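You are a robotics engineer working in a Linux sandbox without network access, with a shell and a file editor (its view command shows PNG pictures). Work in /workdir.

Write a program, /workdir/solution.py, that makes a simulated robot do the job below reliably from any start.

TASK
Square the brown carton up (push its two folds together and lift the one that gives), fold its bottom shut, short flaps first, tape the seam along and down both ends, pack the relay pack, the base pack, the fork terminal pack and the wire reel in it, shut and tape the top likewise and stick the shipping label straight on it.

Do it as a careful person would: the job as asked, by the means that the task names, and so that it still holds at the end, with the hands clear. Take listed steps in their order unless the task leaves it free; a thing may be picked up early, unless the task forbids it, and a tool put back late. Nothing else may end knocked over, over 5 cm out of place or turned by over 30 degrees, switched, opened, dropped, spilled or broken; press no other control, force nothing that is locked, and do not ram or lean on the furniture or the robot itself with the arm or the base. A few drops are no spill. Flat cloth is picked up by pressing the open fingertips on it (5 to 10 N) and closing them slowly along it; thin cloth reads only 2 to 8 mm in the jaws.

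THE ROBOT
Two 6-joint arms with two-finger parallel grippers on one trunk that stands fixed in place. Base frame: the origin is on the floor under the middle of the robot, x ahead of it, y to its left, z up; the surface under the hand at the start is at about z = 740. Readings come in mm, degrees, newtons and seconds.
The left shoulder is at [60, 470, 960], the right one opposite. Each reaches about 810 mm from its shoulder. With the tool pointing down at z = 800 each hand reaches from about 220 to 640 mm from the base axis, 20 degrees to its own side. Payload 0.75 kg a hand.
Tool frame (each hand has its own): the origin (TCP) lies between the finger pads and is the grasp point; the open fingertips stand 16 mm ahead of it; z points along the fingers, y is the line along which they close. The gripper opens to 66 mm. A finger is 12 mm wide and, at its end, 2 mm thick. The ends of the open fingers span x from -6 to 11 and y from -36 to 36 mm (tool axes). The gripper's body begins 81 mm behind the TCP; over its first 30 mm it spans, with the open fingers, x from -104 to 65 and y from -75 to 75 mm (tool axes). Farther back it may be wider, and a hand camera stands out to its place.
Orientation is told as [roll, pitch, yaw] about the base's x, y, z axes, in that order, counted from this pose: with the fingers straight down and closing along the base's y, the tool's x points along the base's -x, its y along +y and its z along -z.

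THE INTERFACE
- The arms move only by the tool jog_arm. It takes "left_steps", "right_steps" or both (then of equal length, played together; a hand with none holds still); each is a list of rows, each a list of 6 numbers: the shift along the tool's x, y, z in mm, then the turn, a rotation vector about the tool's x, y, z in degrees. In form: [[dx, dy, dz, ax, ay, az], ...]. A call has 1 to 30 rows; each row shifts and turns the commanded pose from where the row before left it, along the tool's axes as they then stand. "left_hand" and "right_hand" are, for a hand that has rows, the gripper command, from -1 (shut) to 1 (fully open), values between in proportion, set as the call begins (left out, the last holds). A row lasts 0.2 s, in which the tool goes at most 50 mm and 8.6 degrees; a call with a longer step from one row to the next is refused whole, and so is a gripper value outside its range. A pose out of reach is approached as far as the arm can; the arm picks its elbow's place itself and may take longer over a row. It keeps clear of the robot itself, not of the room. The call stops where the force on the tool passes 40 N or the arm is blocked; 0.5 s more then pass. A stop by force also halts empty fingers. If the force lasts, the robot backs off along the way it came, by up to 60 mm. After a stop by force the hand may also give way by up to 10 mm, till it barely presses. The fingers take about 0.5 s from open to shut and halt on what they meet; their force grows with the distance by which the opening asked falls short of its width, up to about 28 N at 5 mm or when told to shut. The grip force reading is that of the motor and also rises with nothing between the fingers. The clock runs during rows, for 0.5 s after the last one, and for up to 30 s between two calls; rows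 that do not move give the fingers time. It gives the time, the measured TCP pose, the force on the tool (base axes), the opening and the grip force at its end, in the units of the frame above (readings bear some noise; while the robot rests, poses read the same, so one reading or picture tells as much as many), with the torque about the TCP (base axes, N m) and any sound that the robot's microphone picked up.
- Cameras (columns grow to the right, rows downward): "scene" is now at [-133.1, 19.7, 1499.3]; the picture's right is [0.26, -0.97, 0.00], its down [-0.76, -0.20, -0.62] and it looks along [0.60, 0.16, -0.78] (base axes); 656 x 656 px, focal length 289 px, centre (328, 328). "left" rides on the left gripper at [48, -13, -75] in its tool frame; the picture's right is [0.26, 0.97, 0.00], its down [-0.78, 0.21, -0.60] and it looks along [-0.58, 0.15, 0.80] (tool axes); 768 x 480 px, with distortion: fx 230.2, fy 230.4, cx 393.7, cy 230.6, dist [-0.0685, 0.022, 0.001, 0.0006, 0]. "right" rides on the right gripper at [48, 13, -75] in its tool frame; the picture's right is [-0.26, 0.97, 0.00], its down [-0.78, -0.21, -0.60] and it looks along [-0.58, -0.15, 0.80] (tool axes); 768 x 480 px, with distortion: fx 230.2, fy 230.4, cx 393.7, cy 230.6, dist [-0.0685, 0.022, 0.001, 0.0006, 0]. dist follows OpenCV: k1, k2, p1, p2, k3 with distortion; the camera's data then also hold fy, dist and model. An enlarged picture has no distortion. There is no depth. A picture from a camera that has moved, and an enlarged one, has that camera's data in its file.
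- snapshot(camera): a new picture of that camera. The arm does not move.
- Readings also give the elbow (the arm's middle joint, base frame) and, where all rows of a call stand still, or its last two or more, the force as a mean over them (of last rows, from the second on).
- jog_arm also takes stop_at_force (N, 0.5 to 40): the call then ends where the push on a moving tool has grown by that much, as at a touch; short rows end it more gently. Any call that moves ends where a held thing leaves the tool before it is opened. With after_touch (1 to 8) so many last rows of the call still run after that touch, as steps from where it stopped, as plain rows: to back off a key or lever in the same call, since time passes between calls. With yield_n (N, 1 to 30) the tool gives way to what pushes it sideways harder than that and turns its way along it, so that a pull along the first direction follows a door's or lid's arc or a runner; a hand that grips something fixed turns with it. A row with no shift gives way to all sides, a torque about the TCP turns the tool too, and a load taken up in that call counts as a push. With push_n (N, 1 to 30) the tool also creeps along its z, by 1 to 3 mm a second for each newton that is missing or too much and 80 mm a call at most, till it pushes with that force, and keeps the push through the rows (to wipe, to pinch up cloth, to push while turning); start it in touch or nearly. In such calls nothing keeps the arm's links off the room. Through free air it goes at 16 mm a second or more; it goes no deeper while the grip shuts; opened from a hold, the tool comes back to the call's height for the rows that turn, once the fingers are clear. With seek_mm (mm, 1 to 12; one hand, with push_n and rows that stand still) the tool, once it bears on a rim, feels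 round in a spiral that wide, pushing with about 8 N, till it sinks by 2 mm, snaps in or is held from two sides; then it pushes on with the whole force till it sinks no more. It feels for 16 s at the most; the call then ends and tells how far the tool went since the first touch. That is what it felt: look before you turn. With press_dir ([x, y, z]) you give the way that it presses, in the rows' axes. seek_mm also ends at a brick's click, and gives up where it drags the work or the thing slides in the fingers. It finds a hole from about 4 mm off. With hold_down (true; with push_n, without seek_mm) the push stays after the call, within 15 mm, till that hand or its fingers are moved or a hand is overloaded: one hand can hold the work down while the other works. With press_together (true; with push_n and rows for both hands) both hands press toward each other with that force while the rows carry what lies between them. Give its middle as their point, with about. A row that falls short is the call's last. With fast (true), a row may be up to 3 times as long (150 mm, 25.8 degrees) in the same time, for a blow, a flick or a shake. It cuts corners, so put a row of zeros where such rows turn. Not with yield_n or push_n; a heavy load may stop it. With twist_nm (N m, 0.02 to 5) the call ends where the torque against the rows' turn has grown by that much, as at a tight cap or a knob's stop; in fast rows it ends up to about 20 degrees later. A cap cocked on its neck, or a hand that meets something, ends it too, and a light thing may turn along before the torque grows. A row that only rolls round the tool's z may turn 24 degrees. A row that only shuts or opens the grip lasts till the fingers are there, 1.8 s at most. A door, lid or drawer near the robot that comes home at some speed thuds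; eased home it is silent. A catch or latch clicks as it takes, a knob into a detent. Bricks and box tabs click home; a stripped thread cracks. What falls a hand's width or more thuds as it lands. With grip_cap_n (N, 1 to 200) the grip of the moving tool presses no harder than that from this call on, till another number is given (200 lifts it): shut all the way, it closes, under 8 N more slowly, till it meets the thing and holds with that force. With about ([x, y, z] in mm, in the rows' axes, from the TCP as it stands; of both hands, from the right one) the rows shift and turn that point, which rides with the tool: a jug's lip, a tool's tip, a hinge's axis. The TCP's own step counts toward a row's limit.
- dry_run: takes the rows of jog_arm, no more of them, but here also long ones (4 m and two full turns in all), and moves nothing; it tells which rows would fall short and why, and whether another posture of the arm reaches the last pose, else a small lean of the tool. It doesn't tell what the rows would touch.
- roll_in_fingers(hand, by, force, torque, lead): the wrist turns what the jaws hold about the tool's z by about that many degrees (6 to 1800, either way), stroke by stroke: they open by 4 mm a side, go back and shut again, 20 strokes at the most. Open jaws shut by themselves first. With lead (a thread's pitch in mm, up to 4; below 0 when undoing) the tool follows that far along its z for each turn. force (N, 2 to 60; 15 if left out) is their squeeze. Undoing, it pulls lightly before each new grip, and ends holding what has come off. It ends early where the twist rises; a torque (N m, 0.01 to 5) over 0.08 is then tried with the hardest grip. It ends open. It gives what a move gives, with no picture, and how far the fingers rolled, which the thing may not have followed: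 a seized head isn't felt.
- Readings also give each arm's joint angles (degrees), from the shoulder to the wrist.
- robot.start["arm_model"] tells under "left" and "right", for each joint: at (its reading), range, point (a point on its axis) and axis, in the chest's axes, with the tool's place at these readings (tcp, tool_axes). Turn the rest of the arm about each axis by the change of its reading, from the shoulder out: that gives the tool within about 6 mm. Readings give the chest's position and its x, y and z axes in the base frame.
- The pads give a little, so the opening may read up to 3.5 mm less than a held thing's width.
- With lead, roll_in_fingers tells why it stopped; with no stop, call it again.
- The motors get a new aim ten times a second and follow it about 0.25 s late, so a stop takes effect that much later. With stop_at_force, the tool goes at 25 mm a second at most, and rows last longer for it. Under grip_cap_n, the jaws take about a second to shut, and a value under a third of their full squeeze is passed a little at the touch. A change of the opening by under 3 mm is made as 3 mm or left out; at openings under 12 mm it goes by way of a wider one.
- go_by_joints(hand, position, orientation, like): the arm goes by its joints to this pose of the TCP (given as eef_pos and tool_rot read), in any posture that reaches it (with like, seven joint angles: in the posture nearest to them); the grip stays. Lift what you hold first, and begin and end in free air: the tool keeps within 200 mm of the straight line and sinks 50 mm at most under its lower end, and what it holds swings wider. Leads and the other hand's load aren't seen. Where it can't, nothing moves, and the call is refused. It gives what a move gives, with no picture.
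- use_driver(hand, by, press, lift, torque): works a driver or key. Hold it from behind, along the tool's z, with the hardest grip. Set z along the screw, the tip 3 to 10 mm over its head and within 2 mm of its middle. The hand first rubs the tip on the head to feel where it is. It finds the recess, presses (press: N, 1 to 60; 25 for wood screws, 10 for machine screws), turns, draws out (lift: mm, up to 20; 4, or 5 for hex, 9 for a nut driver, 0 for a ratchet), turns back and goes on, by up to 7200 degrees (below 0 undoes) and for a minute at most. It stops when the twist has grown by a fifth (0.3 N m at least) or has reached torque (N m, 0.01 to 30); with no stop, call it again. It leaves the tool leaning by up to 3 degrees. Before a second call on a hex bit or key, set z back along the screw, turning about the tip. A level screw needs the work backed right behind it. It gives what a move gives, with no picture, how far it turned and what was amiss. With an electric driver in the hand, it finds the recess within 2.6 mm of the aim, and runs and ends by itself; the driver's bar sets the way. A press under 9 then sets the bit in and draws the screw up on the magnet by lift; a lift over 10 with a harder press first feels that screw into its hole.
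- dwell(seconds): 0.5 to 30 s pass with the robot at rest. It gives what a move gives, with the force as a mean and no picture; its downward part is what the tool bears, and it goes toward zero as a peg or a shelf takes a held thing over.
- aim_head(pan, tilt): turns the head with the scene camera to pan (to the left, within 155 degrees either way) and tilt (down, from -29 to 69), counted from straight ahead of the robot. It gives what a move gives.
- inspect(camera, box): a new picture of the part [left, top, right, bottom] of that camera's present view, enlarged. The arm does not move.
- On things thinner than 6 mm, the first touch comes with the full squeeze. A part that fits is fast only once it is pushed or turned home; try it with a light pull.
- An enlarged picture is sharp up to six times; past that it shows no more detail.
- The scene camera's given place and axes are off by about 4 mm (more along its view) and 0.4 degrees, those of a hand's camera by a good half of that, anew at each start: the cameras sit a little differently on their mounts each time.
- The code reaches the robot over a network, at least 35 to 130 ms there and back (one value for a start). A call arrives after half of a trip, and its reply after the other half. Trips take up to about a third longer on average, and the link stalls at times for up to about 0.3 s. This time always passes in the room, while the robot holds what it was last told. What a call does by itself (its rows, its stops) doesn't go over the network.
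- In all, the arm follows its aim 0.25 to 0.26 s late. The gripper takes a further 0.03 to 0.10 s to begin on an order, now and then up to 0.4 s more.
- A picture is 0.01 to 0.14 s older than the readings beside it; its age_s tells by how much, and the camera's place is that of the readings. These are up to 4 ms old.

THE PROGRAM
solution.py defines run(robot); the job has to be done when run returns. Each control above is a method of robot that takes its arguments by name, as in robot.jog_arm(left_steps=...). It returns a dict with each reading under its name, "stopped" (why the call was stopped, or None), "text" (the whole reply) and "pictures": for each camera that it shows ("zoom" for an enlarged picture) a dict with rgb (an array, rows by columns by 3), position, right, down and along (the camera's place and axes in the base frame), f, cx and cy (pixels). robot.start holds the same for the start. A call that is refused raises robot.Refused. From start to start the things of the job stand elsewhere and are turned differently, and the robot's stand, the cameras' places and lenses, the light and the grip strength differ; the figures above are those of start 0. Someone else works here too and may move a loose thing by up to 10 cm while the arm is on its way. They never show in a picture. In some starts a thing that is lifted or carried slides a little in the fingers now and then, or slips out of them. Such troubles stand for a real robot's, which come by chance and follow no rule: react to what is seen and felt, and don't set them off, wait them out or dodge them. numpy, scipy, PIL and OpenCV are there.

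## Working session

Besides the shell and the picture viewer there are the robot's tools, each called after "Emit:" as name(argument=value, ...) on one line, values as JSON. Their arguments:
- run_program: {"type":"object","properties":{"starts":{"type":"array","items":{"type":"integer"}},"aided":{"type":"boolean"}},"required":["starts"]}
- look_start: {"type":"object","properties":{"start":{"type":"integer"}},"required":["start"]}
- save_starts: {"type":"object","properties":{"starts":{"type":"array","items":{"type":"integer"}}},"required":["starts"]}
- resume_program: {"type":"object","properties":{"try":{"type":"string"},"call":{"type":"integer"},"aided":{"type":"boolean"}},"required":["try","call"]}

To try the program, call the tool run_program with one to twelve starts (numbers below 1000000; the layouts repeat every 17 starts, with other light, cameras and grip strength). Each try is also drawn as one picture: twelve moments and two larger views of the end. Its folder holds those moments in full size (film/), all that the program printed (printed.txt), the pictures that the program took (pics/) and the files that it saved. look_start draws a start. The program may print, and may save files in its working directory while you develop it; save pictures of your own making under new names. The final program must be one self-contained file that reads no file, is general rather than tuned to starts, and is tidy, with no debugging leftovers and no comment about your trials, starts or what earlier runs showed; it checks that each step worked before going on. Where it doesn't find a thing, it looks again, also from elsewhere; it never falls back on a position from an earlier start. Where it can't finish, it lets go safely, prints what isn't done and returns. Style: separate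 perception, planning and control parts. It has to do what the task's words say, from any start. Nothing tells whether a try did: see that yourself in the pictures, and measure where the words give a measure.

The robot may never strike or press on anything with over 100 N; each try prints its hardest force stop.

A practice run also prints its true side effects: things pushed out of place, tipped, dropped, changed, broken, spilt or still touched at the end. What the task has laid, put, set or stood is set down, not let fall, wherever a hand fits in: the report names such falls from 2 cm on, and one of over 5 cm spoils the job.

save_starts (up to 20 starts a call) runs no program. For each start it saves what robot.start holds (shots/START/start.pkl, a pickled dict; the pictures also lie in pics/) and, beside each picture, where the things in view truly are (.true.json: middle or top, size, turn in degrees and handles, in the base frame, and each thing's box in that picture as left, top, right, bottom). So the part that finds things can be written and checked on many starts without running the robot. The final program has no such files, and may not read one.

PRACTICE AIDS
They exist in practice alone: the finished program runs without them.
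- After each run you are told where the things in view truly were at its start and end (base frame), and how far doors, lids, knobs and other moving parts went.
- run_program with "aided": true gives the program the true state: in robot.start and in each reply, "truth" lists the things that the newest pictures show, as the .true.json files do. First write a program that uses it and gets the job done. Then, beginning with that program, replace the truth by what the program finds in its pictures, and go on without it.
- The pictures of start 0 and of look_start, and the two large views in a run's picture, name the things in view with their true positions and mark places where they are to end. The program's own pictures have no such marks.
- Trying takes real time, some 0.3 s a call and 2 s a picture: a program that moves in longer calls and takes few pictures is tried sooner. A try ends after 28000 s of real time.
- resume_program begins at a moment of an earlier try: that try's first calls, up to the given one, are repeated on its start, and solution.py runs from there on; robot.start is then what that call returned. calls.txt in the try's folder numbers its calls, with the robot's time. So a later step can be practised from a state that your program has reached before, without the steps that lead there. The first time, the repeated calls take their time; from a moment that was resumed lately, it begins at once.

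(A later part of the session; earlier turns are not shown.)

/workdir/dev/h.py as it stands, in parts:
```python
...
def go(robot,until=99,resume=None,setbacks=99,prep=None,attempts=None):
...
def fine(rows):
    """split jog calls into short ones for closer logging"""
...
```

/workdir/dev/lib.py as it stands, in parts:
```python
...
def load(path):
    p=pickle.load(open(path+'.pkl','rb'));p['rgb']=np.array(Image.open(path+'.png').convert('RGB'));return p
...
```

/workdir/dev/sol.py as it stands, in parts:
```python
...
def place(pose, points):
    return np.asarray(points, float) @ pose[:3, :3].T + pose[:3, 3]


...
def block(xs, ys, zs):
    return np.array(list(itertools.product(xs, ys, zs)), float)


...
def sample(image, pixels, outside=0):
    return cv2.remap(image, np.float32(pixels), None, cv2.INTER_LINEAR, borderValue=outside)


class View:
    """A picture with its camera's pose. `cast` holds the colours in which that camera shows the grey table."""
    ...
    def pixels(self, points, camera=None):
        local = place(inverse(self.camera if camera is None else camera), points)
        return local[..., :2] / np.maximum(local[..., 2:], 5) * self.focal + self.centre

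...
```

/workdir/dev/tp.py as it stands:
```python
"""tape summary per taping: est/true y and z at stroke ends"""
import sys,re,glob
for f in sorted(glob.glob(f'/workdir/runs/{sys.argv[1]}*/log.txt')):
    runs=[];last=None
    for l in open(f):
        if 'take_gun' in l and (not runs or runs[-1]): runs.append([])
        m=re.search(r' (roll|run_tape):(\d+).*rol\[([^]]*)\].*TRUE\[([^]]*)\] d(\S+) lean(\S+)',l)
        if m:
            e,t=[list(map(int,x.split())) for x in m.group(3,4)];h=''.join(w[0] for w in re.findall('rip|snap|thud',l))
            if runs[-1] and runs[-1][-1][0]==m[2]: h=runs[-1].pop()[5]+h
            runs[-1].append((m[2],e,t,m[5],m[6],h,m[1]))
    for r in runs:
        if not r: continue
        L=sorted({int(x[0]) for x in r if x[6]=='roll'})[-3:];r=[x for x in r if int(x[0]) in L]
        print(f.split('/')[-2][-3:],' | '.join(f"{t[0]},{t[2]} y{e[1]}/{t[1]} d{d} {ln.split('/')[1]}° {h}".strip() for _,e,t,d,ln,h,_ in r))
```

View /workdir/v/a.png

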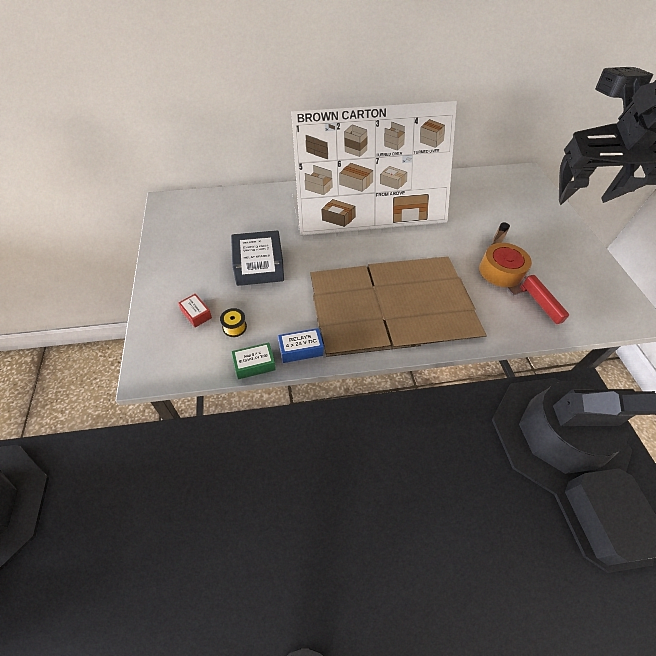

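```bash
cd /workdir; cat dev/ends.py; cat > dev/tails.py <<'E'
"""tails on the near end in the last close-up of aided runs: one char per 2 mm from the rim down"""
import sys,glob,pickle;sys.path.insert(0,'/workdir/dev')
from sol import *
from PIL import Image
for d in sorted(glob.glob(f'/workdir/runs/{sys.argv[1]}*')):
    try:
        ck=max(glob.glob(d+'/ck_*.pkl'),key=lambda f:int(f.split('_')[-1][:-4]));job=pickle.load(open(ck,'rb'))[0]
        f=sorted(glob.glob(d+'/v/*.pkl'))[-1];p,cam,cast,truth,_=pickle.load(open(f,'rb'))
    except Exception as e: print(d,e);continue
    v=View(dict(p,rgb=np.array(Image.open(f[:-3]+'png'))),cam,cast);c=job.carton
    if not c: continue
    def yel(ys,z):
        r,_,b=np.median(sample(v.rgb,v.pixels(place(c.rim,block((-113,),ys,(z,))))[None])[0],0);return math.log((r+3)/(b+3))
    print(d[-3:],''.join('#' if yel(range(-14,15),z)-yel(np.r_[-55:-36,36:55],z)>.2 else '.' for z in range(0,-104,-2)))
E
python3 dev/tails.py 120; python3 dev/tails.py 119; python3 dev/tails.py 118
```

```text
"""montage of the last close-up of each unaided run"""
import sys,glob,os
from PIL import Image,ImageDraw
runs=sorted(glob.glob(f'/workdir/runs/{sys.argv[1]}*'));w=400;W=Image.new('RGB',(4*w,((len(runs)+3)//4)*w));d=ImageDraw.Draw(W)
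for k,r in enumerate(runs):
    f=sorted(glob.glob(r+'/pics/*_zoom.png'),key=lambda f:int(os.path.basename(f).split('_')[0]))[-1]
    i=Image.open(f).convert('RGB');s=min(i.size)*.8;c=(i.width/2,i.height/2);i=i.crop((c[0]-s/2,c[1]-s/2,c[0]+s/2,c[1]+s/2)).resize((w,w),Image.LANCZOS)
    W.paste(i,((k%4)*w,(k//4)*w));d.text(((k%4)*w+3,(k//4)*w+3),r[-3:],fill=(255,255,0),stroke_width=1,stroke_fill=(0,0,0))
W.save('/workdir/v/a.png')
229 ####################################################
240 ####################...#############################
241 ####################################################
242 ###################..###############################
243 #####################..#############################
244 ####################..##############################
245 #####################..#############################
246 ####################...#############################
247 ####################..##############################
248 ####################################################
249 ####################..##############################
250 ####################..##############################
205 ####################..##############################
220 #####################..#############################
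228 ####################..##############################
229 .##########################.........................
230 ####################################################
231 ####################################################
232 ####################...#############################
233 ###################..###############################
234 ####################################################
235 #####################..#############################
236 #####################..#############################
237 #####################..#############################
205 ####################..############################..
206 ####################..##############################
213 ####################..##############################
214 ####################################################
215 ####################...#############################
216 ####################..##############################
217 #####################..#############################
218 #####################............###################
219 ####################..##############################
220 .......................#############################
227 ####################################################
```

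```bash
cd /workdir; python3 dev/tp.py 118 | cut -c1-120; for p in 111 112 113 114 115 116 117; do ls -d runs/${p}_* 2>/dev/null | tr '\n' ' '; done
```

```text
205 128,-31 y0/-48 d6 -3° | 118,10 y4/-41 d11 -3° | 131,45 y-3/-24 d-0 -1° | 91,16 y28/-1 d2 -8° | 66,9 y19/-14 d3 -11°
205 125,-38 y-3/0 d6 -0° r | 126,1 y-2/0 d11 -0° rr | 130,40 y-3/-1 d1 -0° r | 97,17 y6/8 d3 -0° r | 67,15 y2/7 d4 -0° r
205 131,-39 y-2/2 d7 -1° r | 130,1 y-3/-3 d11 -1° r | 133,36 y-5/-8 d0 -0° | 97,15 y5/2 d3 -2° r | 67,15 y2/1 d5 -2° r |
206 130,-38 y-3/3 d6 -1° r | 129,-2 y-2/-1 d10 -1° r | 131,41 y-2/-2 d0 -1° | 97,15 y3/2 d3 -1° r | 67,14 y1/3 d5 -1° r 
206 127,-42 y-2/5 d7 0° r | 126,-5 y-3/2 d10 -0° r | 131,34 y-3/2 d2 0° | 93,14 y2/5 d3 1° r | 64,15 y-2/4 d5 1° r | 62,
213 131,-47 y-4/1 d4 -1° r | 129,-10 y-1/2 d7 -1° r | 134,31 y-2/-2 d-0 -1° | 104,15 y6/5 d4 -1° r | 75,14 y3/3 d5 -1° r
213 127,-52 y-2/1 d5 -1° rsr | 127,-17 y-3/-1 d8 -0° srr | 131,22 y-3/2 d1 0° | 109,14 y1/4 d5 1° r | 81,15 y-1/2 d6 1° 
214 125,-45 y-4/0 d6 -1° | 124,-7 y-4/0 d10 -1° rr | 136,32 y-3/6 d2 -1° | 96,13 y-3/4 d4 1° r | 71,15 y-7/1 d7 1° r | 7
214 130,-50 y0/2 d7 -1° | 129,-12 y-2/-1 d10 -1° rr | 136,28 y-2/0 d1 -1° | 101,15 y3/3 d5 0° r | 73,15 y0/4 d7 1° r | 7
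215 132,-43 y-5/1 d5 0° r | 131,-8 y-3/0 d8 0° r | 133,35 y-3/-1 d1 1° | 98,15 y2/6 d3 1° r | 66,15 y1/4 d3 0° r | 65,15
215 127,-41 y-2/1 d5 -0° r | 126,-6 y-2/4 d8 0° r | 130,34 y-3/5 d1 1° | 95,15 y-2/5 d3 1° r | 65,15 y-4/5 d4 2° r | 64,
216 129,-40 y-3/3 d5 -1° r | 131,-2 y-1/4 d8 -0° r | 129,44 y0/4 d1 0° r | 92,16 y2/4 d3 0° r | 66,16 y0/5 d4 1° rr | 64
216 126,-43 y-7/-5 d5 -1° r | 126,-4 y-3/1 d7 -1° r | 133,31 y-4/0 d2 -0° | 94,15 y-3/-1 d3 1° r | 63,14 y-4/-3 d3 0° r 
217 130,-42 y-1/2 d7 -1° r | 128,-5 y-2/-1 d11 -1° r | 134,38 y-1/2 d1 -1° | 99,14 y5/3 d2 -1° r | 73,15 y2/2 d4 -1° r |
217 128,-45 y0/5 d6 -1° r | 129,-9 y-2/-1 d10 -1° r | 134,29 y-3/1 d1 -1° | 100,16 y3/5 d3 -1° r | 71,16 y1/5 d5 -1° r |
218 129,-36 y-1/1 d6 -1° r | 119,8 y6/7 d9 -0° r | 131,44 y-2/2 d1 -0° | 97,16 y3/5 d4 -0° r | 68,16 y-1/3 d6 -1° r | 67
218 128,-41 y-2/1 d6 -1° r | 128,-2 y-3/0 d10 -1° r | 132,35 y-1/0 d1 -0° | 96,13 y1/2 d3 -1° r | 68,15 y1/1 d5 -1° r | 
219 131,-41 y-3/1 d6 -1° r | 130,-4 y-3/2 d8 -0° r | 133,37 y-4/-1 d0 -0° | 97,14 y4/5 d3 0° r | 71,15 y1/4 d5 -0° r | 7
219 125,-48 y-1/5 d5 -0° r | 126,-10 y-1/3 d8 -0° r | 132,28 y-1/6 d1 0° | 102,14 y2/6 d3 1° r | 74,15 y-1/6 d5 1° r | 7
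220 131,-40 y-3/1 d5 -0° r | 130,-2 y-3/2 d8 -0° r | 137,38 y-3/-3 d2 0° | 98,15 y7/7 d3 -1° r | 70,16 y4/3 d4 -2° r | 6
220 128,-51 y-6/-1 d5 -0° r | 127,-15 y-3/1 d7 -0° srr | 128,18 y-5/2 d0 1° | 119,9 y-7/2 d4 1° r | 86,15 y-4/9 d7 3° r 
227 129,-41 y-3/0 d5 -1° r | 128,-6 y-4/-1 d8 -0° r | 128,37 y-5/-3 d0 0° | 92,15 y5/6 d3 1° r | 64,14 y0/3 d3 0° r | 63
227 128,-48 y-2/1 d6 -0° r | 126,-13 y-4/0 d8 0° r | 126,25 y-4/1 d1 1° | 98,15 y4/7 d3 1° r | 69,15 y-1/4 d4 0° r | 68,
runs/111_start151 runs/112_start141 runs/113_start204 runs/113_start205 runs/113_start206 runs/113_start207 runs/113_start208 runs/113_start209 runs/113_start210 runs/113_start211 runs/113_start212 runs/113_start213 runs/114_start206 runs/114_start213 runs/115_start213 runs/116_start206 runs/117_start213 
```

```bash
cd /workdir; grep -n "roll:\|show_gun\|fit tape" runs/118_start218/log.txt | head -30 | cut -c1-260
```

```text
46:   fit tape gun [ 462.7 -701.2   30.9] 0.85 0.96
269:   fit tape gun [ 462.5 -701.1   31. ] 0.77 0.96
273:   fit tape gun [ 462.4 -701.1   31.1] 0.76 0.96
285:283 t621 jog_ show_gun:2257  r[ 271 -304  335] o22 F[-1 -2 -9] rol[  99 -267    7] q[39 60 72] TRUE[ 103 -246   -1] d2 lean16/18 fb=91 ft=5 kb=89 kt=-2 kw=90 lb=94 lw=90
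286:284 t624 jog_ show_gun:2257  r[ 307 -277  384] o22 F[ 1 -1 -5] rol[  -7 -188   25] q[ 49  55 121] TRUE[   1 -168   18] d1 lean-6/-13 fb=91 ft=5 kb=89 kt=-2 kw=90 lb=94 lw=90
288:   fit tape gun in the hand [11.7 -0.1 -0.8  3.8  5.4  1. ] 0.73 0.90
289:286 t626 jog_ show_gun:2257  r[ 304 -277  393] o22 F[ 0  1 -4] rol[ -11 -187   25] q[ 45  64 123] TRUE[ -13 -180   29] d-0 lean-2/-15 C[ 310 -165  866] y-15 t90 fb=91 ft=5 kb=89 kt=-2 kw=90 lb=94 lw=90
291:   fit tape gun in the hand [ 0.5  1.1 -0.4 -0.6  0.1 -0.2] 0.73 0.95
294:290 t635 jog_ roll:2293  r[ 497 -129  328] o22 F[ 4  1 -2] rol[140  -3 -42] q[ 50  59 112] TRUE[139  -1 -35] d-0 lean-1/-1 C[ 310 -165  866] y-15 t90 fb=91 kb=89 kt=-2 kw=90 lb=94 lw=90 rb=94
295:291 t637 jog_ roll:2297  l[276 -86 187] o51 F[-5  3 12] r[ 475 -121  329] o23 F[ 9  1 -3] rol[109  -1 -39] q[ 50  58 114] TRUE[129   1 -36] d6 lean-1/-1 C[ 310 -166  866] y-15 t90 fb=91 kb=89 kt=-2 kw=90 lb=94 lw=90 rb=94 heard: rip
296:292 t640 jog_ roll:2299  r[ 458 -113  375] o24 F[9 2 1] rol[90  6  8] q[ 48  62 121] TRUE[119   7   8] d9 lean-1/-0 C[ 310 -166  866] y-15 t90 fb=91 kb=89 kt=-3 kw=90 lb=94 lw=90 rb=94 heard: rip
297:293 t643 jog_ roll:2301  l[275 -86 186] o50 F[ 0  1 12] r[ 487 -126  410] o22 F[-4 -2 -6] rol[129  -2  41] q[ 45  70 124] TRUE[131   2  44] d1 lean-2/-0 C[ 310 -166  866] y-15 t90 fb=91 kb=89 kt=-3 kw=90 lb=94 lw=90 rb=94
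298:294 t645 jog_ show_gun:2257  r[ 477 -115  425] o22 F[-1  0 -5] rol[119   3  56] q[ 47  78 122] TRUE[121   6  59] d1 lean-1/7 C[ 310 -166  866] y-15 t90 fb=91 kb=89 kt=-3 kw=90 lb=94 lw=90 rb=94
300:   fit tape gun in the hand [ 1.5  1.1  0.1 -0.1 -0.1 -0.2] 0.68 0.89
302:297 t653 jog_ roll:2293  r[286 -68 350] o22 F[-1  0 -4] rol[102  -1  46] q[107 -33  23] TRUE[100   0  47] d-0 lean0/0 fb=91 kb=89 kt=-2 kw=90 lb=94 lw=90 rb=94
303:298 t654 jog_ roll:2294  r[285 -67 348] o22 F[ 0 -4 -3] rol[100  -1  43] q[107 -33  24] TRUE[98  3 42] d-1 lean-0/0 fb=91 kb=89 kt=-2 kw=90 lb=94 lw=90 rb=94
304:299 t655 jog_ roll:2294  r[285 -66 346] o22 F[ 0  0 -2] rol[98  1 39] q[107 -33  24] TRUE[95  4 39] d-1 lean-0/0 fb=91 kb=89 kt=-2 kw=90 lb=94 lw=90 rb=94
305:300 t658 jog_ roll:2297  l[275 -86 187] o50 F[ 0  0 12] r[280 -63 315] o22 F[0 1 2] rol[89  3  5] q[ 98 -32  37] TRUE[97  5 16] d4 lean-1/-0 fb=91 kb=90 kt=-2 kw=90 lb=94 lw=90 rb=94 heard: rip
306:301 t661 jog_ roll:2299  r[248 -56 309] o23 F[1 0 0] rol[56 -1 -2] q[100 -39  39] TRUE[68  3 16] d6 lean-1/-1 fb=91 kb=90 kt=-2 kw=90 lb=94 lw=90 rb=94 heard: rip
308:303 t666 jog_ roll:2297  l[335 -38 185] o50 F[1 0 8] r[247 -54 307] o23 F[0 1 1] rol[54  1 -4] q[ 99 -39  40] TRUE[67  6 14] d6 lean-1/0 fb=90 kb=90 kw=90 lb=93 lw=90 rb=94
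309:304 t673 jog_ roll:2299  r[ 90  -9 302] o24 F[ 4 -7  1] rol[-108    3   -8] q[108 -64  44] TRUE[-91   7  14] d7 lean-1/-1 fb=90 kb=90 kw=90 lb=93 lw=90 rb=93 heard: rip, rip, rip, rip, rip
310:305 t674 jog_ roll:2299  r[ 84  -8 302] o24 F[ 1 -3  1] rol[-114    2   -8] q[109 -64  44] TRUE[-96   9  14] d7 lean-1/-0 fb=90 kb=90 kw=90 lb=93 lw=90 rb=93
311:306 t677 jog_ roll:2293  r[ 37   7 265] o22 F[-2  4 -3] rol[-139    5  -13] q[103 -74  46] TRUE[-139   11  -14] d-1 lean-0/0 fb=90 kb=90 kw=90 lb=93 lw=90 rb=93
312:307 t678 jog_ roll:2294  r[ 36   5 264] o22 F[-2  3 -4] rol[-140    3  -15] q[104 -74  46] TRUE[-141    9  -16] d-1 lean-0/-0 fb=90 kb=90 kw=90 lb=93 lw=90 rb=93
313:308 t680 jog_ roll:2297  l[318 -42 186] o50 F[-2  2 10] r[ 53  -1 264] o22 F[-5  2 -4] rol[-120    0  -11] q[102 -73  46] TRUE[-122    3  -16] d-2 lean0/-1 fb=90 kb=90 kw=90 lb=92 lw=90 rb=93 heard: rip
314:309 t682 jog_ roll:2299  r[ 58  -3 238] o22 F[-5  1 -4] rol[-115    0  -36] q[100 -72  51] TRUE[-119    5  -43] d-3 lean0/-1 fb=90 kb=90 kw=90 lb=92 lw=90 rb=93 heard: rip
315:310 t687 jog_ roll:2301  l[332 -39 186] o50 F[-1  0  9] r[ 39   5 328] o22 F[-1  3 -5] rol[-137    4   49] q[106 -75  35] TRUE[-140    9   43] d-3 lean0/-0 fb=90 kb=90 kw=90 lb=92 lw=90 rb=92
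333:   fit tape gun [ 458.3 -704.5   30.3] 0.78 0.97
506:   fit tape gun [ 458.3 -704.4   30.3] 0.81 0.97
509:   fit tape gun [ 458.4 -704.4   30.3] 0.80 0.96
```

```bash
cd /workdir; cat dev/l.sh; grep -n "checkpoint" runs/118_start206/log.txt | tail -22 | tr '\n' ' '; echo; python3 - <<'E'
import pickle,glob,sys
sys.path.insert(0,'dev')
for r in ['118_start206','118_start214','118_start220','118_start227','119_start220','119_start237','120_start240','120_start241','120_start243']:
    last=None;o=[]
    for f in sorted(glob.glob(f'runs/{r}/v/*.pkl')):
        t=pickle.load(open(f,'rb'))[3].get('wire reel')
        if not t: continue
        k=(tuple(int(round(x)) for x in t.get('centre',t.get('top',[0]))),t.get('tilt'))
        if k!=last: o.append(f"{f[-8:-4]}{list(k[0])}t{k[1]}")
        last=k
    print(r,*o[-7:])
E
```

```text
#!/bin/bash
# l.sh [run] [from-call] [to-call]
d=$(ls -d /workdir/runs/${1#-}* | tail -1); awk -v a=${2:-0} -v b=${3:-99999} '{if($1+0>0)n=$1+0} n>=a && n<=b' $d/log.txt | grep -v '^== ' | grep -v ' insp ' | sed -E "s/ (kw|lw|lb|rb|fb|kb)=(89|90|91)//g; s/ [a-z]{2}=-?[12]\b//g" | cut -c1-190
416:== checkpoint 412 13 417:== checkpoint 412 13 434:== checkpoint 428 13 439:== checkpoint 430 14 440:== checkpoint 430 14 458:== checkpoint 447 14 472:== checkpoint 457 15 473:== checkpoint 457 15 485:== checkpoint 473 15 488:== checkpoint 474 16 489:== checkpoint 474 16 498:== checkpoint 487 16 501:== checkpoint 488 17 502:== checkpoint 488 17 520:== checkpoint 506 18 521:== checkpoint 506 18 581:== checkpoint 565 18 587:== checkpoint 568 19 588:== checkpoint 568 19 604:== checkpoint 585 20 605:== checkpoint 585 20 618:== checkpoint 596 21 
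118_start206 0448[376, -52, 806]t90 0474[364, -97, 806]t90 0488[359, -97, 807]t90 0497[363, -101, 806]t90 0506[363, -102, 806]t90 0566[363, -103, 806]t90 0586[364, -103, 806]t90
118_start214 0010[490, 353, 758]t0 0418[377, -44, 806]t91 0444[373, -86, 806]t91 0458[368, -86, 807]t89 0467[367, -90, 806]t89 0529[368, -91, 806]t89
118_start220 0653[343, -114, 806]t90 0658[343, -113, 806]t90 0679[343, -112, 806]t90 0695[342, -110, 806]t90 0727[342, -109, 806]t90 0739[341, -108, 806]t90 0749[341, -107, 806]t90
118_start227 0144[598, 315, 758]t0 0457[373, -49, 807]t84 0483[365, -90, 807]t84 0497[365, -93, 807]t84 0506[364, -97, 806]t84 0528[368, -100, 805]t83 0569[380, -103, 805]t83
119_start220 0108[356, 316, 758]t0 0505[323, -53, 807]t90 0531[326, -102, 807]t90 0545[325, -103, 807]t90 0554[332, -105, 805]t90 0579[332, -106, 805]t90 0624[334, -106, 805]t90
119_start237 0447[320, -129, 804]t79 0461[321, -130, 804]t79 0470[322, -131, 804]t79 0477[322, -132, 803]t79 0504[323, -133, 803]t79 0535[325, -134, 803]t79 0557[325, -133, 803]t79
120_start240 0108[383, 284, 758]t0 0442[355, -39, 801]t5 0460[351, -96, 801]t5 0474[353, -93, 801]t4 0483[365, -81, 800]t5 0510[365, -82, 800]t5 0552[366, -82, 800]t6
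120_start241 0557[353, -98, 800]t4 0562[353, -99, 800]t4 0574[353, -99, 800]t5 0620[352, -99, 800]t5 0643[352, -99, 800]t6 0684[351, -98, 800]t6 0746[350, -97, 800]t6
120_start243 0106[351, 316, 758]t0 0439[320, -35, 801]t4 0457[317, -92, 801]t4 0472[317, -94, 801]t4 0481[317, -96, 801]t4 0487[317, -96, 800]t4 0547[319, -97, 800]t4
```

```bash
cd /workdir; bash dev/l.sh 120_start242 415 470 | cut -c1-230
```

```text
   fit carton [375.5   2.1  -5.   92.1   2.7 -41.1   0.  -39.7] 0.67 0.98
   fit carton [375.5   2.1  -5.   92.1   2.6 -41.1   0.  -39.7] 0.66 0.98
   fit blue pack [572.6 269.    0.1] 0.60 1.00
422 t969 jog_ take_item:2013  l[568 268  88] o66 F[ 1 -1  0] ft=-41 kt=-42 kw=88 lw=88
423 t970 jog_ take_item:2014  l[569 269  87] o66 F[-2  1  0] ft=-41 kt=-42 kw=88 lw=88
   fit blue pack [572.6 269.   -0. ] 0.56 1.00
425 t974 jog_ take_item:2017  l[582 265  37] o66 F[ 2 -2 13] ft=-41 kt=-42 kw=88 lw=88
426 t981 jog_ take_item:2018  l[586 273  37] o0 F[ 4  1 13] ft=-41 kt=-42 kw=88 lw=88
SETBACK the relay pack is not between the fingers
427 t983 jog_ back_off:1964  l[585 269  37] o20 F[0 1 9] ft=-41 kt=-42 kw=88 lw=88
428 t987 jog_ back_off:1964  l[572 270 283] o20 F[ 4 -2  1] ft=-41 kt=-42 kw=88 lw=88
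   fit carton [375.5   2.1  -5.1  92.1   2.6 -41.    0.  -39.8] 0.66 0.98
   fit blue pack [581.3 250.1   1.9] 0.62 0.91
434 t996 jog_ take_item:2013  l[576 251  88] o66 F[-4  1  0] ft=-41 kt=-42 kw=88 lw=88
435 t997 jog_ take_item:2014  l[578 250  85] o66 F[ 3 -1 -1] ft=-41 kt=-42 kw=88 lw=88
   fit blue pack [581.3 250.    1.8] 0.59 0.90
437 t1001 jog_ take_item:2017  l[590 246  36] o66 F[ 0 -2 13] ft=-41 kt=-42 kw=88 lw=88
438 t1008 jog_ take_item:2018  l[595 252  37] o0 F[ 2  0 10] ft=-41 kt=-42 kw=88 lw=88
SETBACK the relay pack is not between the fingers
439 t1009 jog_ back_off:1964  l[595 247  38] o20 F[0 0 8] ft=-41 kt=-42 kw=88 lw=88
440 t1014 jog_ back_off:1964  l[581 251 280] o20 F[10 -5  3] ft=-41 kt=-42 kw=88 lw=88
   fit carton [375.5   2.2  -5.   92.2   2.6 -41.    0.  -39.8] 0.66 0.98
   fit blue pack [589.4 233.2   5.3] 0.62 0.92
446 t1022 jog_ take_item:2013  l[587 232  88] o66 F[ 6 -3  0] ft=-41 kt=-42 kw=88 lw=88
447 t1024 jog_ take_item:2014  l[584 234  84] o66 F[ 6 -2  0] ft=-41 kt=-42 kw=88 lw=88
448 t1025 jog_ take_item:2014  l[585 234  84] o66 F[ 0  0 -1] ft=-41 kt=-42 kw=88 lw=88
449 t1026 jog_ take_item:2014  l[586 235  86] o66 F[1 0 0] ft=-41 kt=-42 kw=88 lw=88
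450 t1027 jog_ take_item:2014  l[585 233  87] o66 F[-4  2 -2] ft=-41 kt=-42 kw=88 lw=88
   fit blue pack [589.2 233.2   5.4] 0.61 0.82
452 t1031 jog_ take_item:2017  l[596 228  37] o66 F[ 2 -2 11] ft=-41 kt=-42 kw=88 lw=88
453 t1038 jog_ take_item:2018  l[600 233  37] o0 F[-10   6   7] ft=-41 kt=-42 kw=88 lw=88
SETBACK the relay pack is not between the fingers
454 t1040 jog_ back_off:1964  l[600 228  37] o20 F[ 2 -1  7] ft=-41 kt=-42 kw=88 lw=88
455 t1044 jog_ back_off:1964  l[589 233 282] o20 F[12 -6  4] ft=-41 kt=-42 kw=88 lw=88
   fit carton [375.5   2.2  -5.   92.1   2.6 -41.    0.  -39.8] 0.66 0.98
   fit blue pack [596.7 220.2   4.4] 0.67 0.94
461 t1053 jog_ take_item:2013  l[592 220  88] o66 F[-4  1  0] ft=-41 kt=-42 kw=88 lw=88
462 t1054 jog_ take_item:2014  l[594 219  86] o66 F[12 -6  0] ft=-41 kt=-42 kw=88 lw=88
463 t1055 jog_ take_item:2014  l[591 220  86] o66 F[-3  0  0] ft=-41 kt=-42 kw=88 lw=88
   fit blue pack [596.7 220.2   4.4] 0.64 0.96
465 t1059 jog_ take_item:2017  l[598 220  18] o66 F[ 1 -1  0] ft=-41 kt=-42 kw=88 lw=88
466 t1063 jog_ take_item:2018  l[599 220  18] o49 F[ 8 -4  0] ft=-41 kt=-42 kw=88 lw=88
467 t1070 jog_ pack:2369  l[360  -3 221] o49 F[-11  16  -6] ft=-41 kt=-42 kw=88 lw=88
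468 t1072 jog_ pack:2369  l[344  -1  77] o49 F[ 0 -1  0] ft=-41 kt=-42 kw=88 lw=88
469 t1074 jog_ pack:2370  l[345  -2  77] o49 F[ 2 -3 -2] ft=-41 kt=-42 kw=88 lw=88
470 t1076 jog_ pack:2371  l[349  -1  25] o49 F[-4  6  2] ft=-41 kt=-42 kw=88 lw=88
```

```bash
cd /workdir; python3 - <<'E'
import pickle,glob,sys
sys.path.insert(0,'dev')
for f in sorted(glob.glob('runs/120_start242/v/*.pkl')):
    n=int(f[-8:-4])
    if 415<n<470:
        t=pickle.load(open(f,'rb'))[3].get('relay pack');print(n,t['centre'],t['yaw'],t['n'])
E
grep -n "flat carton" runs/120_start242/log.txt | cut -c1-200; cat dev/m.py; python3 dev/m.py 120_start242 3 400 v/0424 v/0436 v/0451; ls runs/120_start242/pics | sed -n '/^42[0-9]/p' | tr '\n' ' '
```

```text
418 [579.0, 272.0, 759.0] -91.0 418
419 [579.0, 272.0, 759.0] -91.0 419
420 [579.0, 272.0, 759.0] -91.0 420
424 [579.0, 272.0, 759.0] -91.0 424
431 [587.0, 252.0, 759.0] -89.0 431
432 [587.0, 252.0, 759.0] -89.0 432
436 [587.0, 252.0, 759.0] -89.0 436
443 [595.0, 235.0, 759.0] -86.0 443
444 [595.0, 235.0, 759.0] -86.0 444
451 [595.0, 235.0, 759.0] -86.0 451
458 [602.0, 222.0, 759.0] -87.0 458
459 [602.0, 222.0, 759.0] -87.0 459
464 [602.0, 222.0, 759.0] -87.0 464
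40:   fit flat carton [ 0.2  0.6 -0.6 -2.2  2.2  2.9  0.5  0.5 -0.3 -0.8 -0.6  2.1] 0.77 1.00
import sys,glob,os
from PIL import Image,ImageDraw
# usage: m.py run cols width pattern...
run=sorted(glob.glob(f'/workdir/runs/{sys.argv[1]}*'))[-1] if sys.argv[1]!='-' else sorted(glob.glob('/workdir/runs/*'))[-1]
cols=int(sys.argv[2]);w=int(sys.argv[3])
fs=[f for p in sys.argv[4:] for f in sorted(glob.glob(f'{run}/{p}.png'))]
ims=[Image.open(f).convert('RGB') for f in fs];ims=[i.resize((w,int(i.height*w/i.width)),Image.LANCZOS) for i in ims]
rows=[ims[i:i+cols] for i in range(0,len(ims),cols)];H=[max(i.height for i in r) for r in rows]
W=Image.new('RGB',(cols*w,sum(H)));d=ImageDraw.Draw(W)
for k,(f,i) in enumerate(zip(fs,ims)):
    xy=((k%cols)*w,sum(H[:k//cols]));W.paste(i,xy);d.text((xy[0]+3,xy[1]+2),os.path.basename(f)[:-4],fill=(255,255,0),stroke_width=1,stroke_fill=(0,0,0))
W.save('/workdir/v/a.png');print(run,W.size)
/workdir/runs/120_start242 (1200, 400)
```

View /workdir/v/a.png

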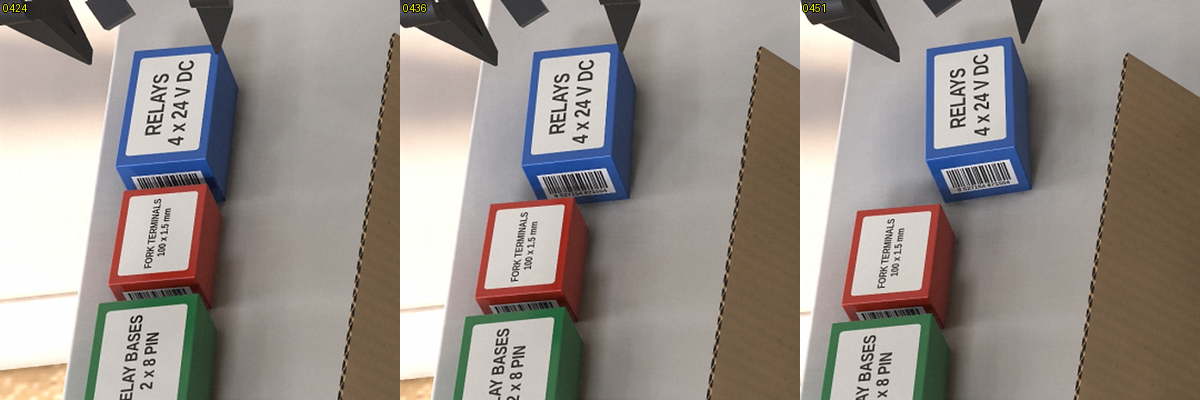

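```bash
cd /workdir; cat dev/ed.py
cat > solution.py <<'E'
import sys;sys.path.insert(0,'/workdir/dev')
import h
def prep(job,spy):
    h.fine(4)(job,spy)
    def reel(all=False):
        t=spy.truth.get('wire reel')
        return f"reel{[round(x) for x in t['centre']]} t{t['tilt']}" if t and t['n']==spy.n else ''
    spy.carton=reel
def run(robot): h.go(robot,until=14,resume=('118_start206',430),setbacks=1,prep=prep)
E
```

```text
def sub(f,a,b,n=1):
    import glob
    f=glob.glob(f'/workdir/src/{f}*')[0];s=open(f).read();assert s.count(a)>=1,(f,a);assert n==0 or s.count(a)==n,(f,a,s.count(a));open(f,'w').write(s.replace(a,b))
def put(f,name,text):
    """replace a top-level def or a method"""
    import glob,re
    f=glob.glob(f'/workdir/src/{f}*')[0];s=open(f).read();m=re.search(rf'^( *)def {name}\(',s,re.M);assert m,name;ind=len(m[1])
    L=s[m.start():].split('\n');k=1
    while k<len(L) and (not L[k].strip() or len(L[k])-len(L[k].lstrip())>ind): k+=1
    while not L[k-1].strip(): k-=1
    open(f,'w').write(s[:m.start()]+text.strip('\n')+'\n'+'\n'.join(L[k:]))
def add(f,text,method=False):
    import glob
    f=glob.glob(f'/workdir/src/{f}*')[0];s=open(f).read().rstrip('\n');open(f,'w').write(s+('\n\n' if method else '\n\n\n')+text.strip('\n')+'\n\n\n')
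```

Emit:
resume_program(try="118_start206", call=430, aided=true)

```text
start 206: the program ran to its end; ended at 1071 s after 73 calls; force stops 0; side effects: none; picture: runs/122_start206/film.png
truly, at the start (base frame, mm): brown carton middle [450.0, -225.0, 742.0], turned -90.0 degrees; relay pack middle [348.0, -65.0, 759.0], turned -176.0 degrees; brown carton inside top [405.0, -225.0, 818.0], turned -90.0 degrees; base pack middle [324.0, 39.0, 757.0], turned 8.0 degrees; fork terminal pack middle [480.0, 166.0, 755.0], turned 121.0 degrees; wire reel middle [430.0, 78.0, 758.0], turned 77.0 degrees; shipping label middle [580.0, 10.0, 815.0], turned -90.0 degrees; brown carton left bottom flap middle [365.0, -190.0, 748.0], turned to 0.0 degrees (shut 90.0, open 0.0); brown carton front bottom flap middle [361.0, -225.0, 742.0], turned to 0.0 degrees (shut 90.0, open 0.0); brown carton left wall middle [450.0, -190.0, 748.0], turned to 2.0 degrees (shut 90.0, open 0.0); brown carton back bottom flap middle [361.0, -375.0, 751.0], turned to 0.0 degrees (shut 90.0, open 0.0); brown carton back wall middle [450.0, -375.0, 751.0], turned to 178.0 degrees (shut 90.0, open 0.0); brown carton left top flap middle [535.0, -190.0, 748.0], turned to 0.0 degrees (shut 90.0, open 0.0); label feeder middle [606.0, 10.0, 777.0], turned -90.0 degrees; brown carton front top flap middle [539.0, -225.0, 742.0], turned to 0.0 degrees (shut 90.0, open 0.0); brown carton back top flap middle [539.0, -375.0, 751.0], turned to 0.0 degrees (shut 90.0, open 0.0)
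truly, at the end (base frame, mm): brown carton middle [368.0, -83.0, 792.0], turned -176.0 degrees; relay pack middle [334.0, -22.0, 766.0], turned -174.0 degrees; brown carton inside top [362.0, -6.0, 748.0], turned -176.0 degrees; base pack middle [402.0, -17.0, 765.0], turned 5.0 degrees; fork terminal pack middle [356.0, 18.0, 797.0], turned 2.0 degrees; wire reel middle [357.0, -43.0, 800.0], turned -10.0 degrees; shipping label middle [580.0, 10.0, 815.0], turned -90.0 degrees; red tape gun middle [476.0, -619.0, 769.0], turned 9.0 degrees
truly, parts that move: brown carton left bottom flap turns from 90 (shut) to 0 (open) degrees: 0 at the start, 0 to 150.1 on the way, 89.9 at the end; brown carton front bottom flap turns from 90 (shut) to 0 (open) degrees: 0 at the start, -0.1 to 90.6 on the way, 90.2 at the end; brown carton left wall turns from 90 (shut) to 0 (open) degrees: 2 at the start, 2 to 135 on the way, 89.1 at the end; brown carton back bottom flap turns from 90 (shut) to 0 (open) degrees: 0 at the start, 0 to 90.5 on the way, 90.2 at the end; brown carton back wall turns from 90 (shut) to 0 (open) degrees: 178 at the start, 45 to 178 on the way, 90.9 at the end; brown carton left top flap turns from 90 (shut) to 0 (open) degrees: 0 at the start, 0 to 0 on the way, 0 at the end; brown carton front top flap turns from 90 (shut) to 0 (open) degrees: 0 at the start, -73 to 4.5 on the way, -42.2 at the end; brown carton back top flap turns from 90 (shut) to 0 (open) degrees: 0 at the start, -74 to 4.3 on the way, -42.5 at the end
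DONE
14:430,469,501, end 503 89s
```

```bash
cd /workdir; bash dev/l.sh 122_start206 430 503 | cut -c1-150; echo ----; bash dev/l.sh 118_start206 430 460 | cut -c1-150
```

```text
   fit carton [365.4  -6.3   2.6  90.8   1.7 -42.1   0.  -41.3] 0.72 0.99
   fit reel [390.1 272.2  -0.4] 1.00 1.00
434 t984 jog_ take_item:2013  l[384 274  96] o66 F[1 0 4] reel[386, 279, 758] t0
435 t986 jog_ take_item:2013  l[385 273  88] o66 F[ 6 -2 -1] reel[386, 279, 758] t0
   fit reel [390.1 272.2   0.6] 1.00 1.00
437 t988 jog_ take_item:2017  l[384 273  60] o66 F[1 0 2] reel[386, 279, 758] t0
438 t989 jog_ take_item:2017  l[389 271  31] o66 F[-4  2  2] reel[386, 279, 758] t0
439 t990 jog_ take_item:2017  l[392 272  16] o66 F[-4  3  4] reel[386, 279, 758] t0
440 t991 jog_ take_item:2017  l[392 272  16] o66 F[ 0  0 -1] reel[386, 279, 758] t0
441 t993 jog_ take_item:2018  l[393 272  17] o52 F[-2  1  0] reel[385, 278, 758] t0
442 t994 jog_ take_item:2018  l[393 272  17] o52 F[0 1 0] reel[385, 278, 758] t0
443 t995 jog_ take_item:2018  l[394 272  17] o52 F[1 0 0] reel[386, 278, 758] t0
444 t997 jog_ pack:2369  l[393 274  83] o52 F[ 0  1 -5] reel[386, 280, 825] t0
445 t998 jog_ pack:2369  l[391 274 153] o52 F[ 0  0 -5] reel[383, 279, 895] t0
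446 t999 jog_ pack:2369  l[390 256 204] o52 F[-6  3 -2] reel[383, 260, 946] t0
447 t1001 jog_ pack:2369  l[386 185 209] o52 F[-7  5 -3] reel[379, 188, 950] t1
448 t1002 jog_ pack:2369  l[380 114 213] o52 F[-6  6 -3] reel[373, 115, 954] t2
449 t1004 jog_ pack:2369  l[374  43 215] o52 F[-7  8 -3] reel[367, 44, 957] t2
450 t1005 jog_ pack:2369  l[368 -27 218] o52 F[-10  13  -4] reel[361, -26, 960] t3
451 t1006 jog_ pack:2369  l[368 -46 204] o52 F[0 1 1] reel[361, -45, 945] t3
452 t1008 jog_ pack:2369  l[367 -48 141] o52 F[-3  6  0] reel[360, -47, 882] t1
453 t1009 jog_ pack:2369  l[368 -50 112] o52 F[0 0 2] reel[361, -49, 853] t1
454 t1010 jog_ pack:2369  l[368 -50 113] o52 F[-6 10 -2] reel[361, -48, 853] t2
455 t1011 jog_ pack:2370  l[370 -53 112] o52 F[ 7 -9 -1] reel[363, -50, 853] t6
456 t1012 jog_ pack:2370  l[366 -53 112] o52 F[  7 -11   0] reel[359, -50, 852] t7
457 t1013 jog_ pack:2371  l[366 -54  88] o52 F[0 0 6] reel[359, -52, 829] t2
458 t1015 jog_ pack:2371  l[364 -50  60] o52 F[ 1 -4  4] reel[357, -49, 802] t2
459 t1016 jog_ pack:2371  l[364 -48  57] o52 F[-3  3  0] reel[356, -47, 801] t5
460 t1018 jog_ pack:2374  l[364 -46  57] o64 F[-5  9  0] reel[356, -47, 801] t5
461 t1019 jog_ pack:2377  l[363 -41  85] o64 F[ 6 -7 -4] reel[356, -47, 801] t5
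462 t1020 jog_ pack:2377  l[363 -38 102] o64 F[ 6 -9 -3] reel[356, -47, 801] t5
463 t1021 jog_ pack:2377  l[363 -39 104] o64 F[-3  4 -2] reel[356, -47, 801] t5
464 t1022 jog_ pack:2378  l[368 -46 215] o64 F[-4  6 -4] reel[356, -47, 801] t5
465 t1024 jog_ pack:2378  l[366  51 223] o64 F[ 7 -9  1] reel[356, -47, 801] t5
466 t1025 jog_ pack:2378  l[366 151 223] o64 F[ 8 -7  0] reel[356, -47, 801] t5
467 t1026 jog_ pack:2378  l[365 152 223] o64 F[-2  0 -1] reel[356, -47, 801] t5
   fit carton [364.6 -11.5   3.8  90.8   1.5 -42.3   0.  -41.3] 0.67 1.00
   fit reel [360.5 -51.3   4.3] 1.00 1.00
473 t1034 jog_ take_item:2013  l[359 -45 215] o64 F[-9 13 -3] reel[356, -47, 801] t5
474 t1035 jog_ take_item:2014  l[359 -47 203] o64 F[ 2 -4  0] reel[356, -47, 801] t5
475 t1036 jog_ take_item:2014  l[360 -45 204] o64 F[ 0  0 -1] reel[356, -47, 801] t5
476 t1037 jog_ take_item:2014  l[359 -46 207] o64 F[ 4 -7  1] reel[356, -47, 801] t5
   fit reel [360.4 -51.3   1.5] 1.00 1.00
478 t1039 jog_ take_item:2017  l[359 -45 177] o64 F[  8 -13   2] reel[356, -47, 801] t5
479 t1041 jog_ take_item:2017  l[360 -45 148] o64 F[ 0 -1  3] reel[356, -47, 801] t5
480 t1042 jog_ take_item:2017  l[359 -46 118] o64 F[ 0 -1  3] reel[356, -47, 801] t5
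481 t1043 jog_ take_item:2017  l[361 -48  88] o64 F[0 0 2] reel[356, -47, 801] t5
482 t1045 jog_ take_item:2017  l[363 -53  62] o64 F[-5  8  1] reel[356, -47, 801] t5
483 t1046 jog_ take_item:2017  l[363 -54  60] o64 F[-1  4 -1] reel[356, -47, 801] t5
484 t1048 jog_ take_item:2018  l[364 -54  59] o52 F[ 5 -5  0] reel[356, -47, 801] t5
485 t1049 jog_ take_item:2018  l[363 -53  59] o52 F[ 3 -6  0] reel[356, -47, 801] t5
486 t1050 jog_ take_item:2018  l[363 -53  59] o52 F[ 5 -5  0] reel[356, -47, 801] t5
487 t1052 jog_ pack:2369  l[366 -56 110] o52 F[-10  14   0] reel[358, -50, 853] t5
488 t1053 jog_ pack:2369  l[368 -57 115] o52 F[ 4 -7  0] reel[360, -51, 856] t5
489 t1054 jog_ pack:2371  l[367 -57  81] o52 F[-1  2  1] reel[359, -51, 822] t5
490 t1056 jog_ pack:2371  l[365 -52  59] o52 F[  6 -12   5] reel[357, -46, 801] t5
491 t1057 jog_ pack:2371  l[364 -50  59] o52 F[-7  9  0] reel[357, -43, 801] t6
492 t1058 jog_ pack:2374  l[366 -50  59] o64 F[0 0 0] reel[357, -43, 800] t7
493 t1060 jog_ pack:2377  l[366 -44  87] o64 F[  9 -14  -3] reel[357, -43, 800] t7
494 t1061 jog_ pack:2377  l[366 -41 102] o64 F[  8 -12  -2] reel[357, -43, 800] t7
495 t1062 jog_ pack:2377  l[367 -43 102] o64 F[ 5 -6  0] reel[357, -43, 800] t7
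496 t1063 jog_ pack:2378  l[372 -48 219] o64 F[ 0 -1 -4] reel[357, -43, 800] t7
497 t1065 jog_ pack:2378  l[369  50 220] o64 F[  8 -10   1] reel[357, -43, 800] t7
498 t1066 jog_ pack:2378  l[368 148 221] o64 F[ 7 -6  1] reel[357, -43, 800] t7
499 t1067 jog_ pack:2378  l[367 148 221] o64 F[-1  0 -1] reel[357, -43, 800] t7
   fit carton [364.6 -11.5   3.8  90.8   1.6 -42.4   0.  -41.3] 0.67 1.00
   fit reel [361.4 -47.5   4.9] 0.87 1.00
----
   fit red pack [361.6  16.3  92.6] 0.68 1.00
   fit carton [365.4  -6.5   2.6  90.8   1.6 -42.5   0.  -41.2] 0.68 1.00
   fit reel [390.1 272.2   0.1] 1.00 1.00
434 t984 jog_ take_item:2003  l[384 273  88] o66 F[-3  2  0] ft=-42 kt=-42
   fit reel [390.1 272.2  -0.5] 1.00 1.00
436 t988 jog_ take_item:2007  l[394 271  17] o66 F[0 0 0] ft=-42 kt=-42
437 t991 jog_ take_item:2008  l[394 271  17] o52 F[0 0 0] ft=-42 kt=-42
438 t998 jog_ pack:2341  l[369 -47 203] o52 F[-1  2  0] ft=-42 kt=-42
439 t1000 jog_ pack:2341  l[368 -51 113] o52 F[-3  5 -2] ft=-42 kt=-42
440 t1001 jog_ pack:2342  l[370 -52 114] o52 F[-7 11 -2] ft=-42 kt=-42
441 t1002 jog_ pack:2342  l[368 -53 114] o52 F[ 3 -2  0] ft=-42 kt=-42
442 t1005 jog_ pack:2343  l[367 -47  56] o52 F[0 1 0] ft=-42 kt=-42
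443 t1007 jog_ pack:2346  l[367 -48  56] o64 F[ 4 -5  0] ft=-42 kt=-42
444 t1009 jog_ pack:2349  l[364 -40  98] o64 F[  7 -11   0] ft=-42 kt=-42
445 t1013 jog_ pack:2350  l[366 148 221] o64 F[ 0  0 -1] ft=-42 kt=-42
   fit carton [364.6 -22.5   4.3  90.9   1.5 -42.4   0.  -41.2] 0.66 1.00
   fit reel [382.1 -61.4  -1.7] 0.30 0.34
451 t1018 aim_ find_item:1996  C[369 -94 792] y-175 t90
452 t1018 snap find_item:1996  C[369 -94 792] y-175 t90 taken
   fit reel [380.6 -54.6  -2.8] 0.35 0.42
455 t1020 aim_ find_item:1996  C[369 -94 792] y-175 t90
456 t1020 snap find_item:1996  C[369 -94 792] y-175 t90 taken
   fit carton [364.4 -22.5   4.3  90.9   1.5 -42.3   0.  -41.2] 0.68 1.00
459 t1023 jog_ carry_by_flaps:2125  l[337 508 361] o64 F[3 0 2] r[ 336 -509  360] o55 F[0 1 0] C[369 -94 792] y-175 t90
```

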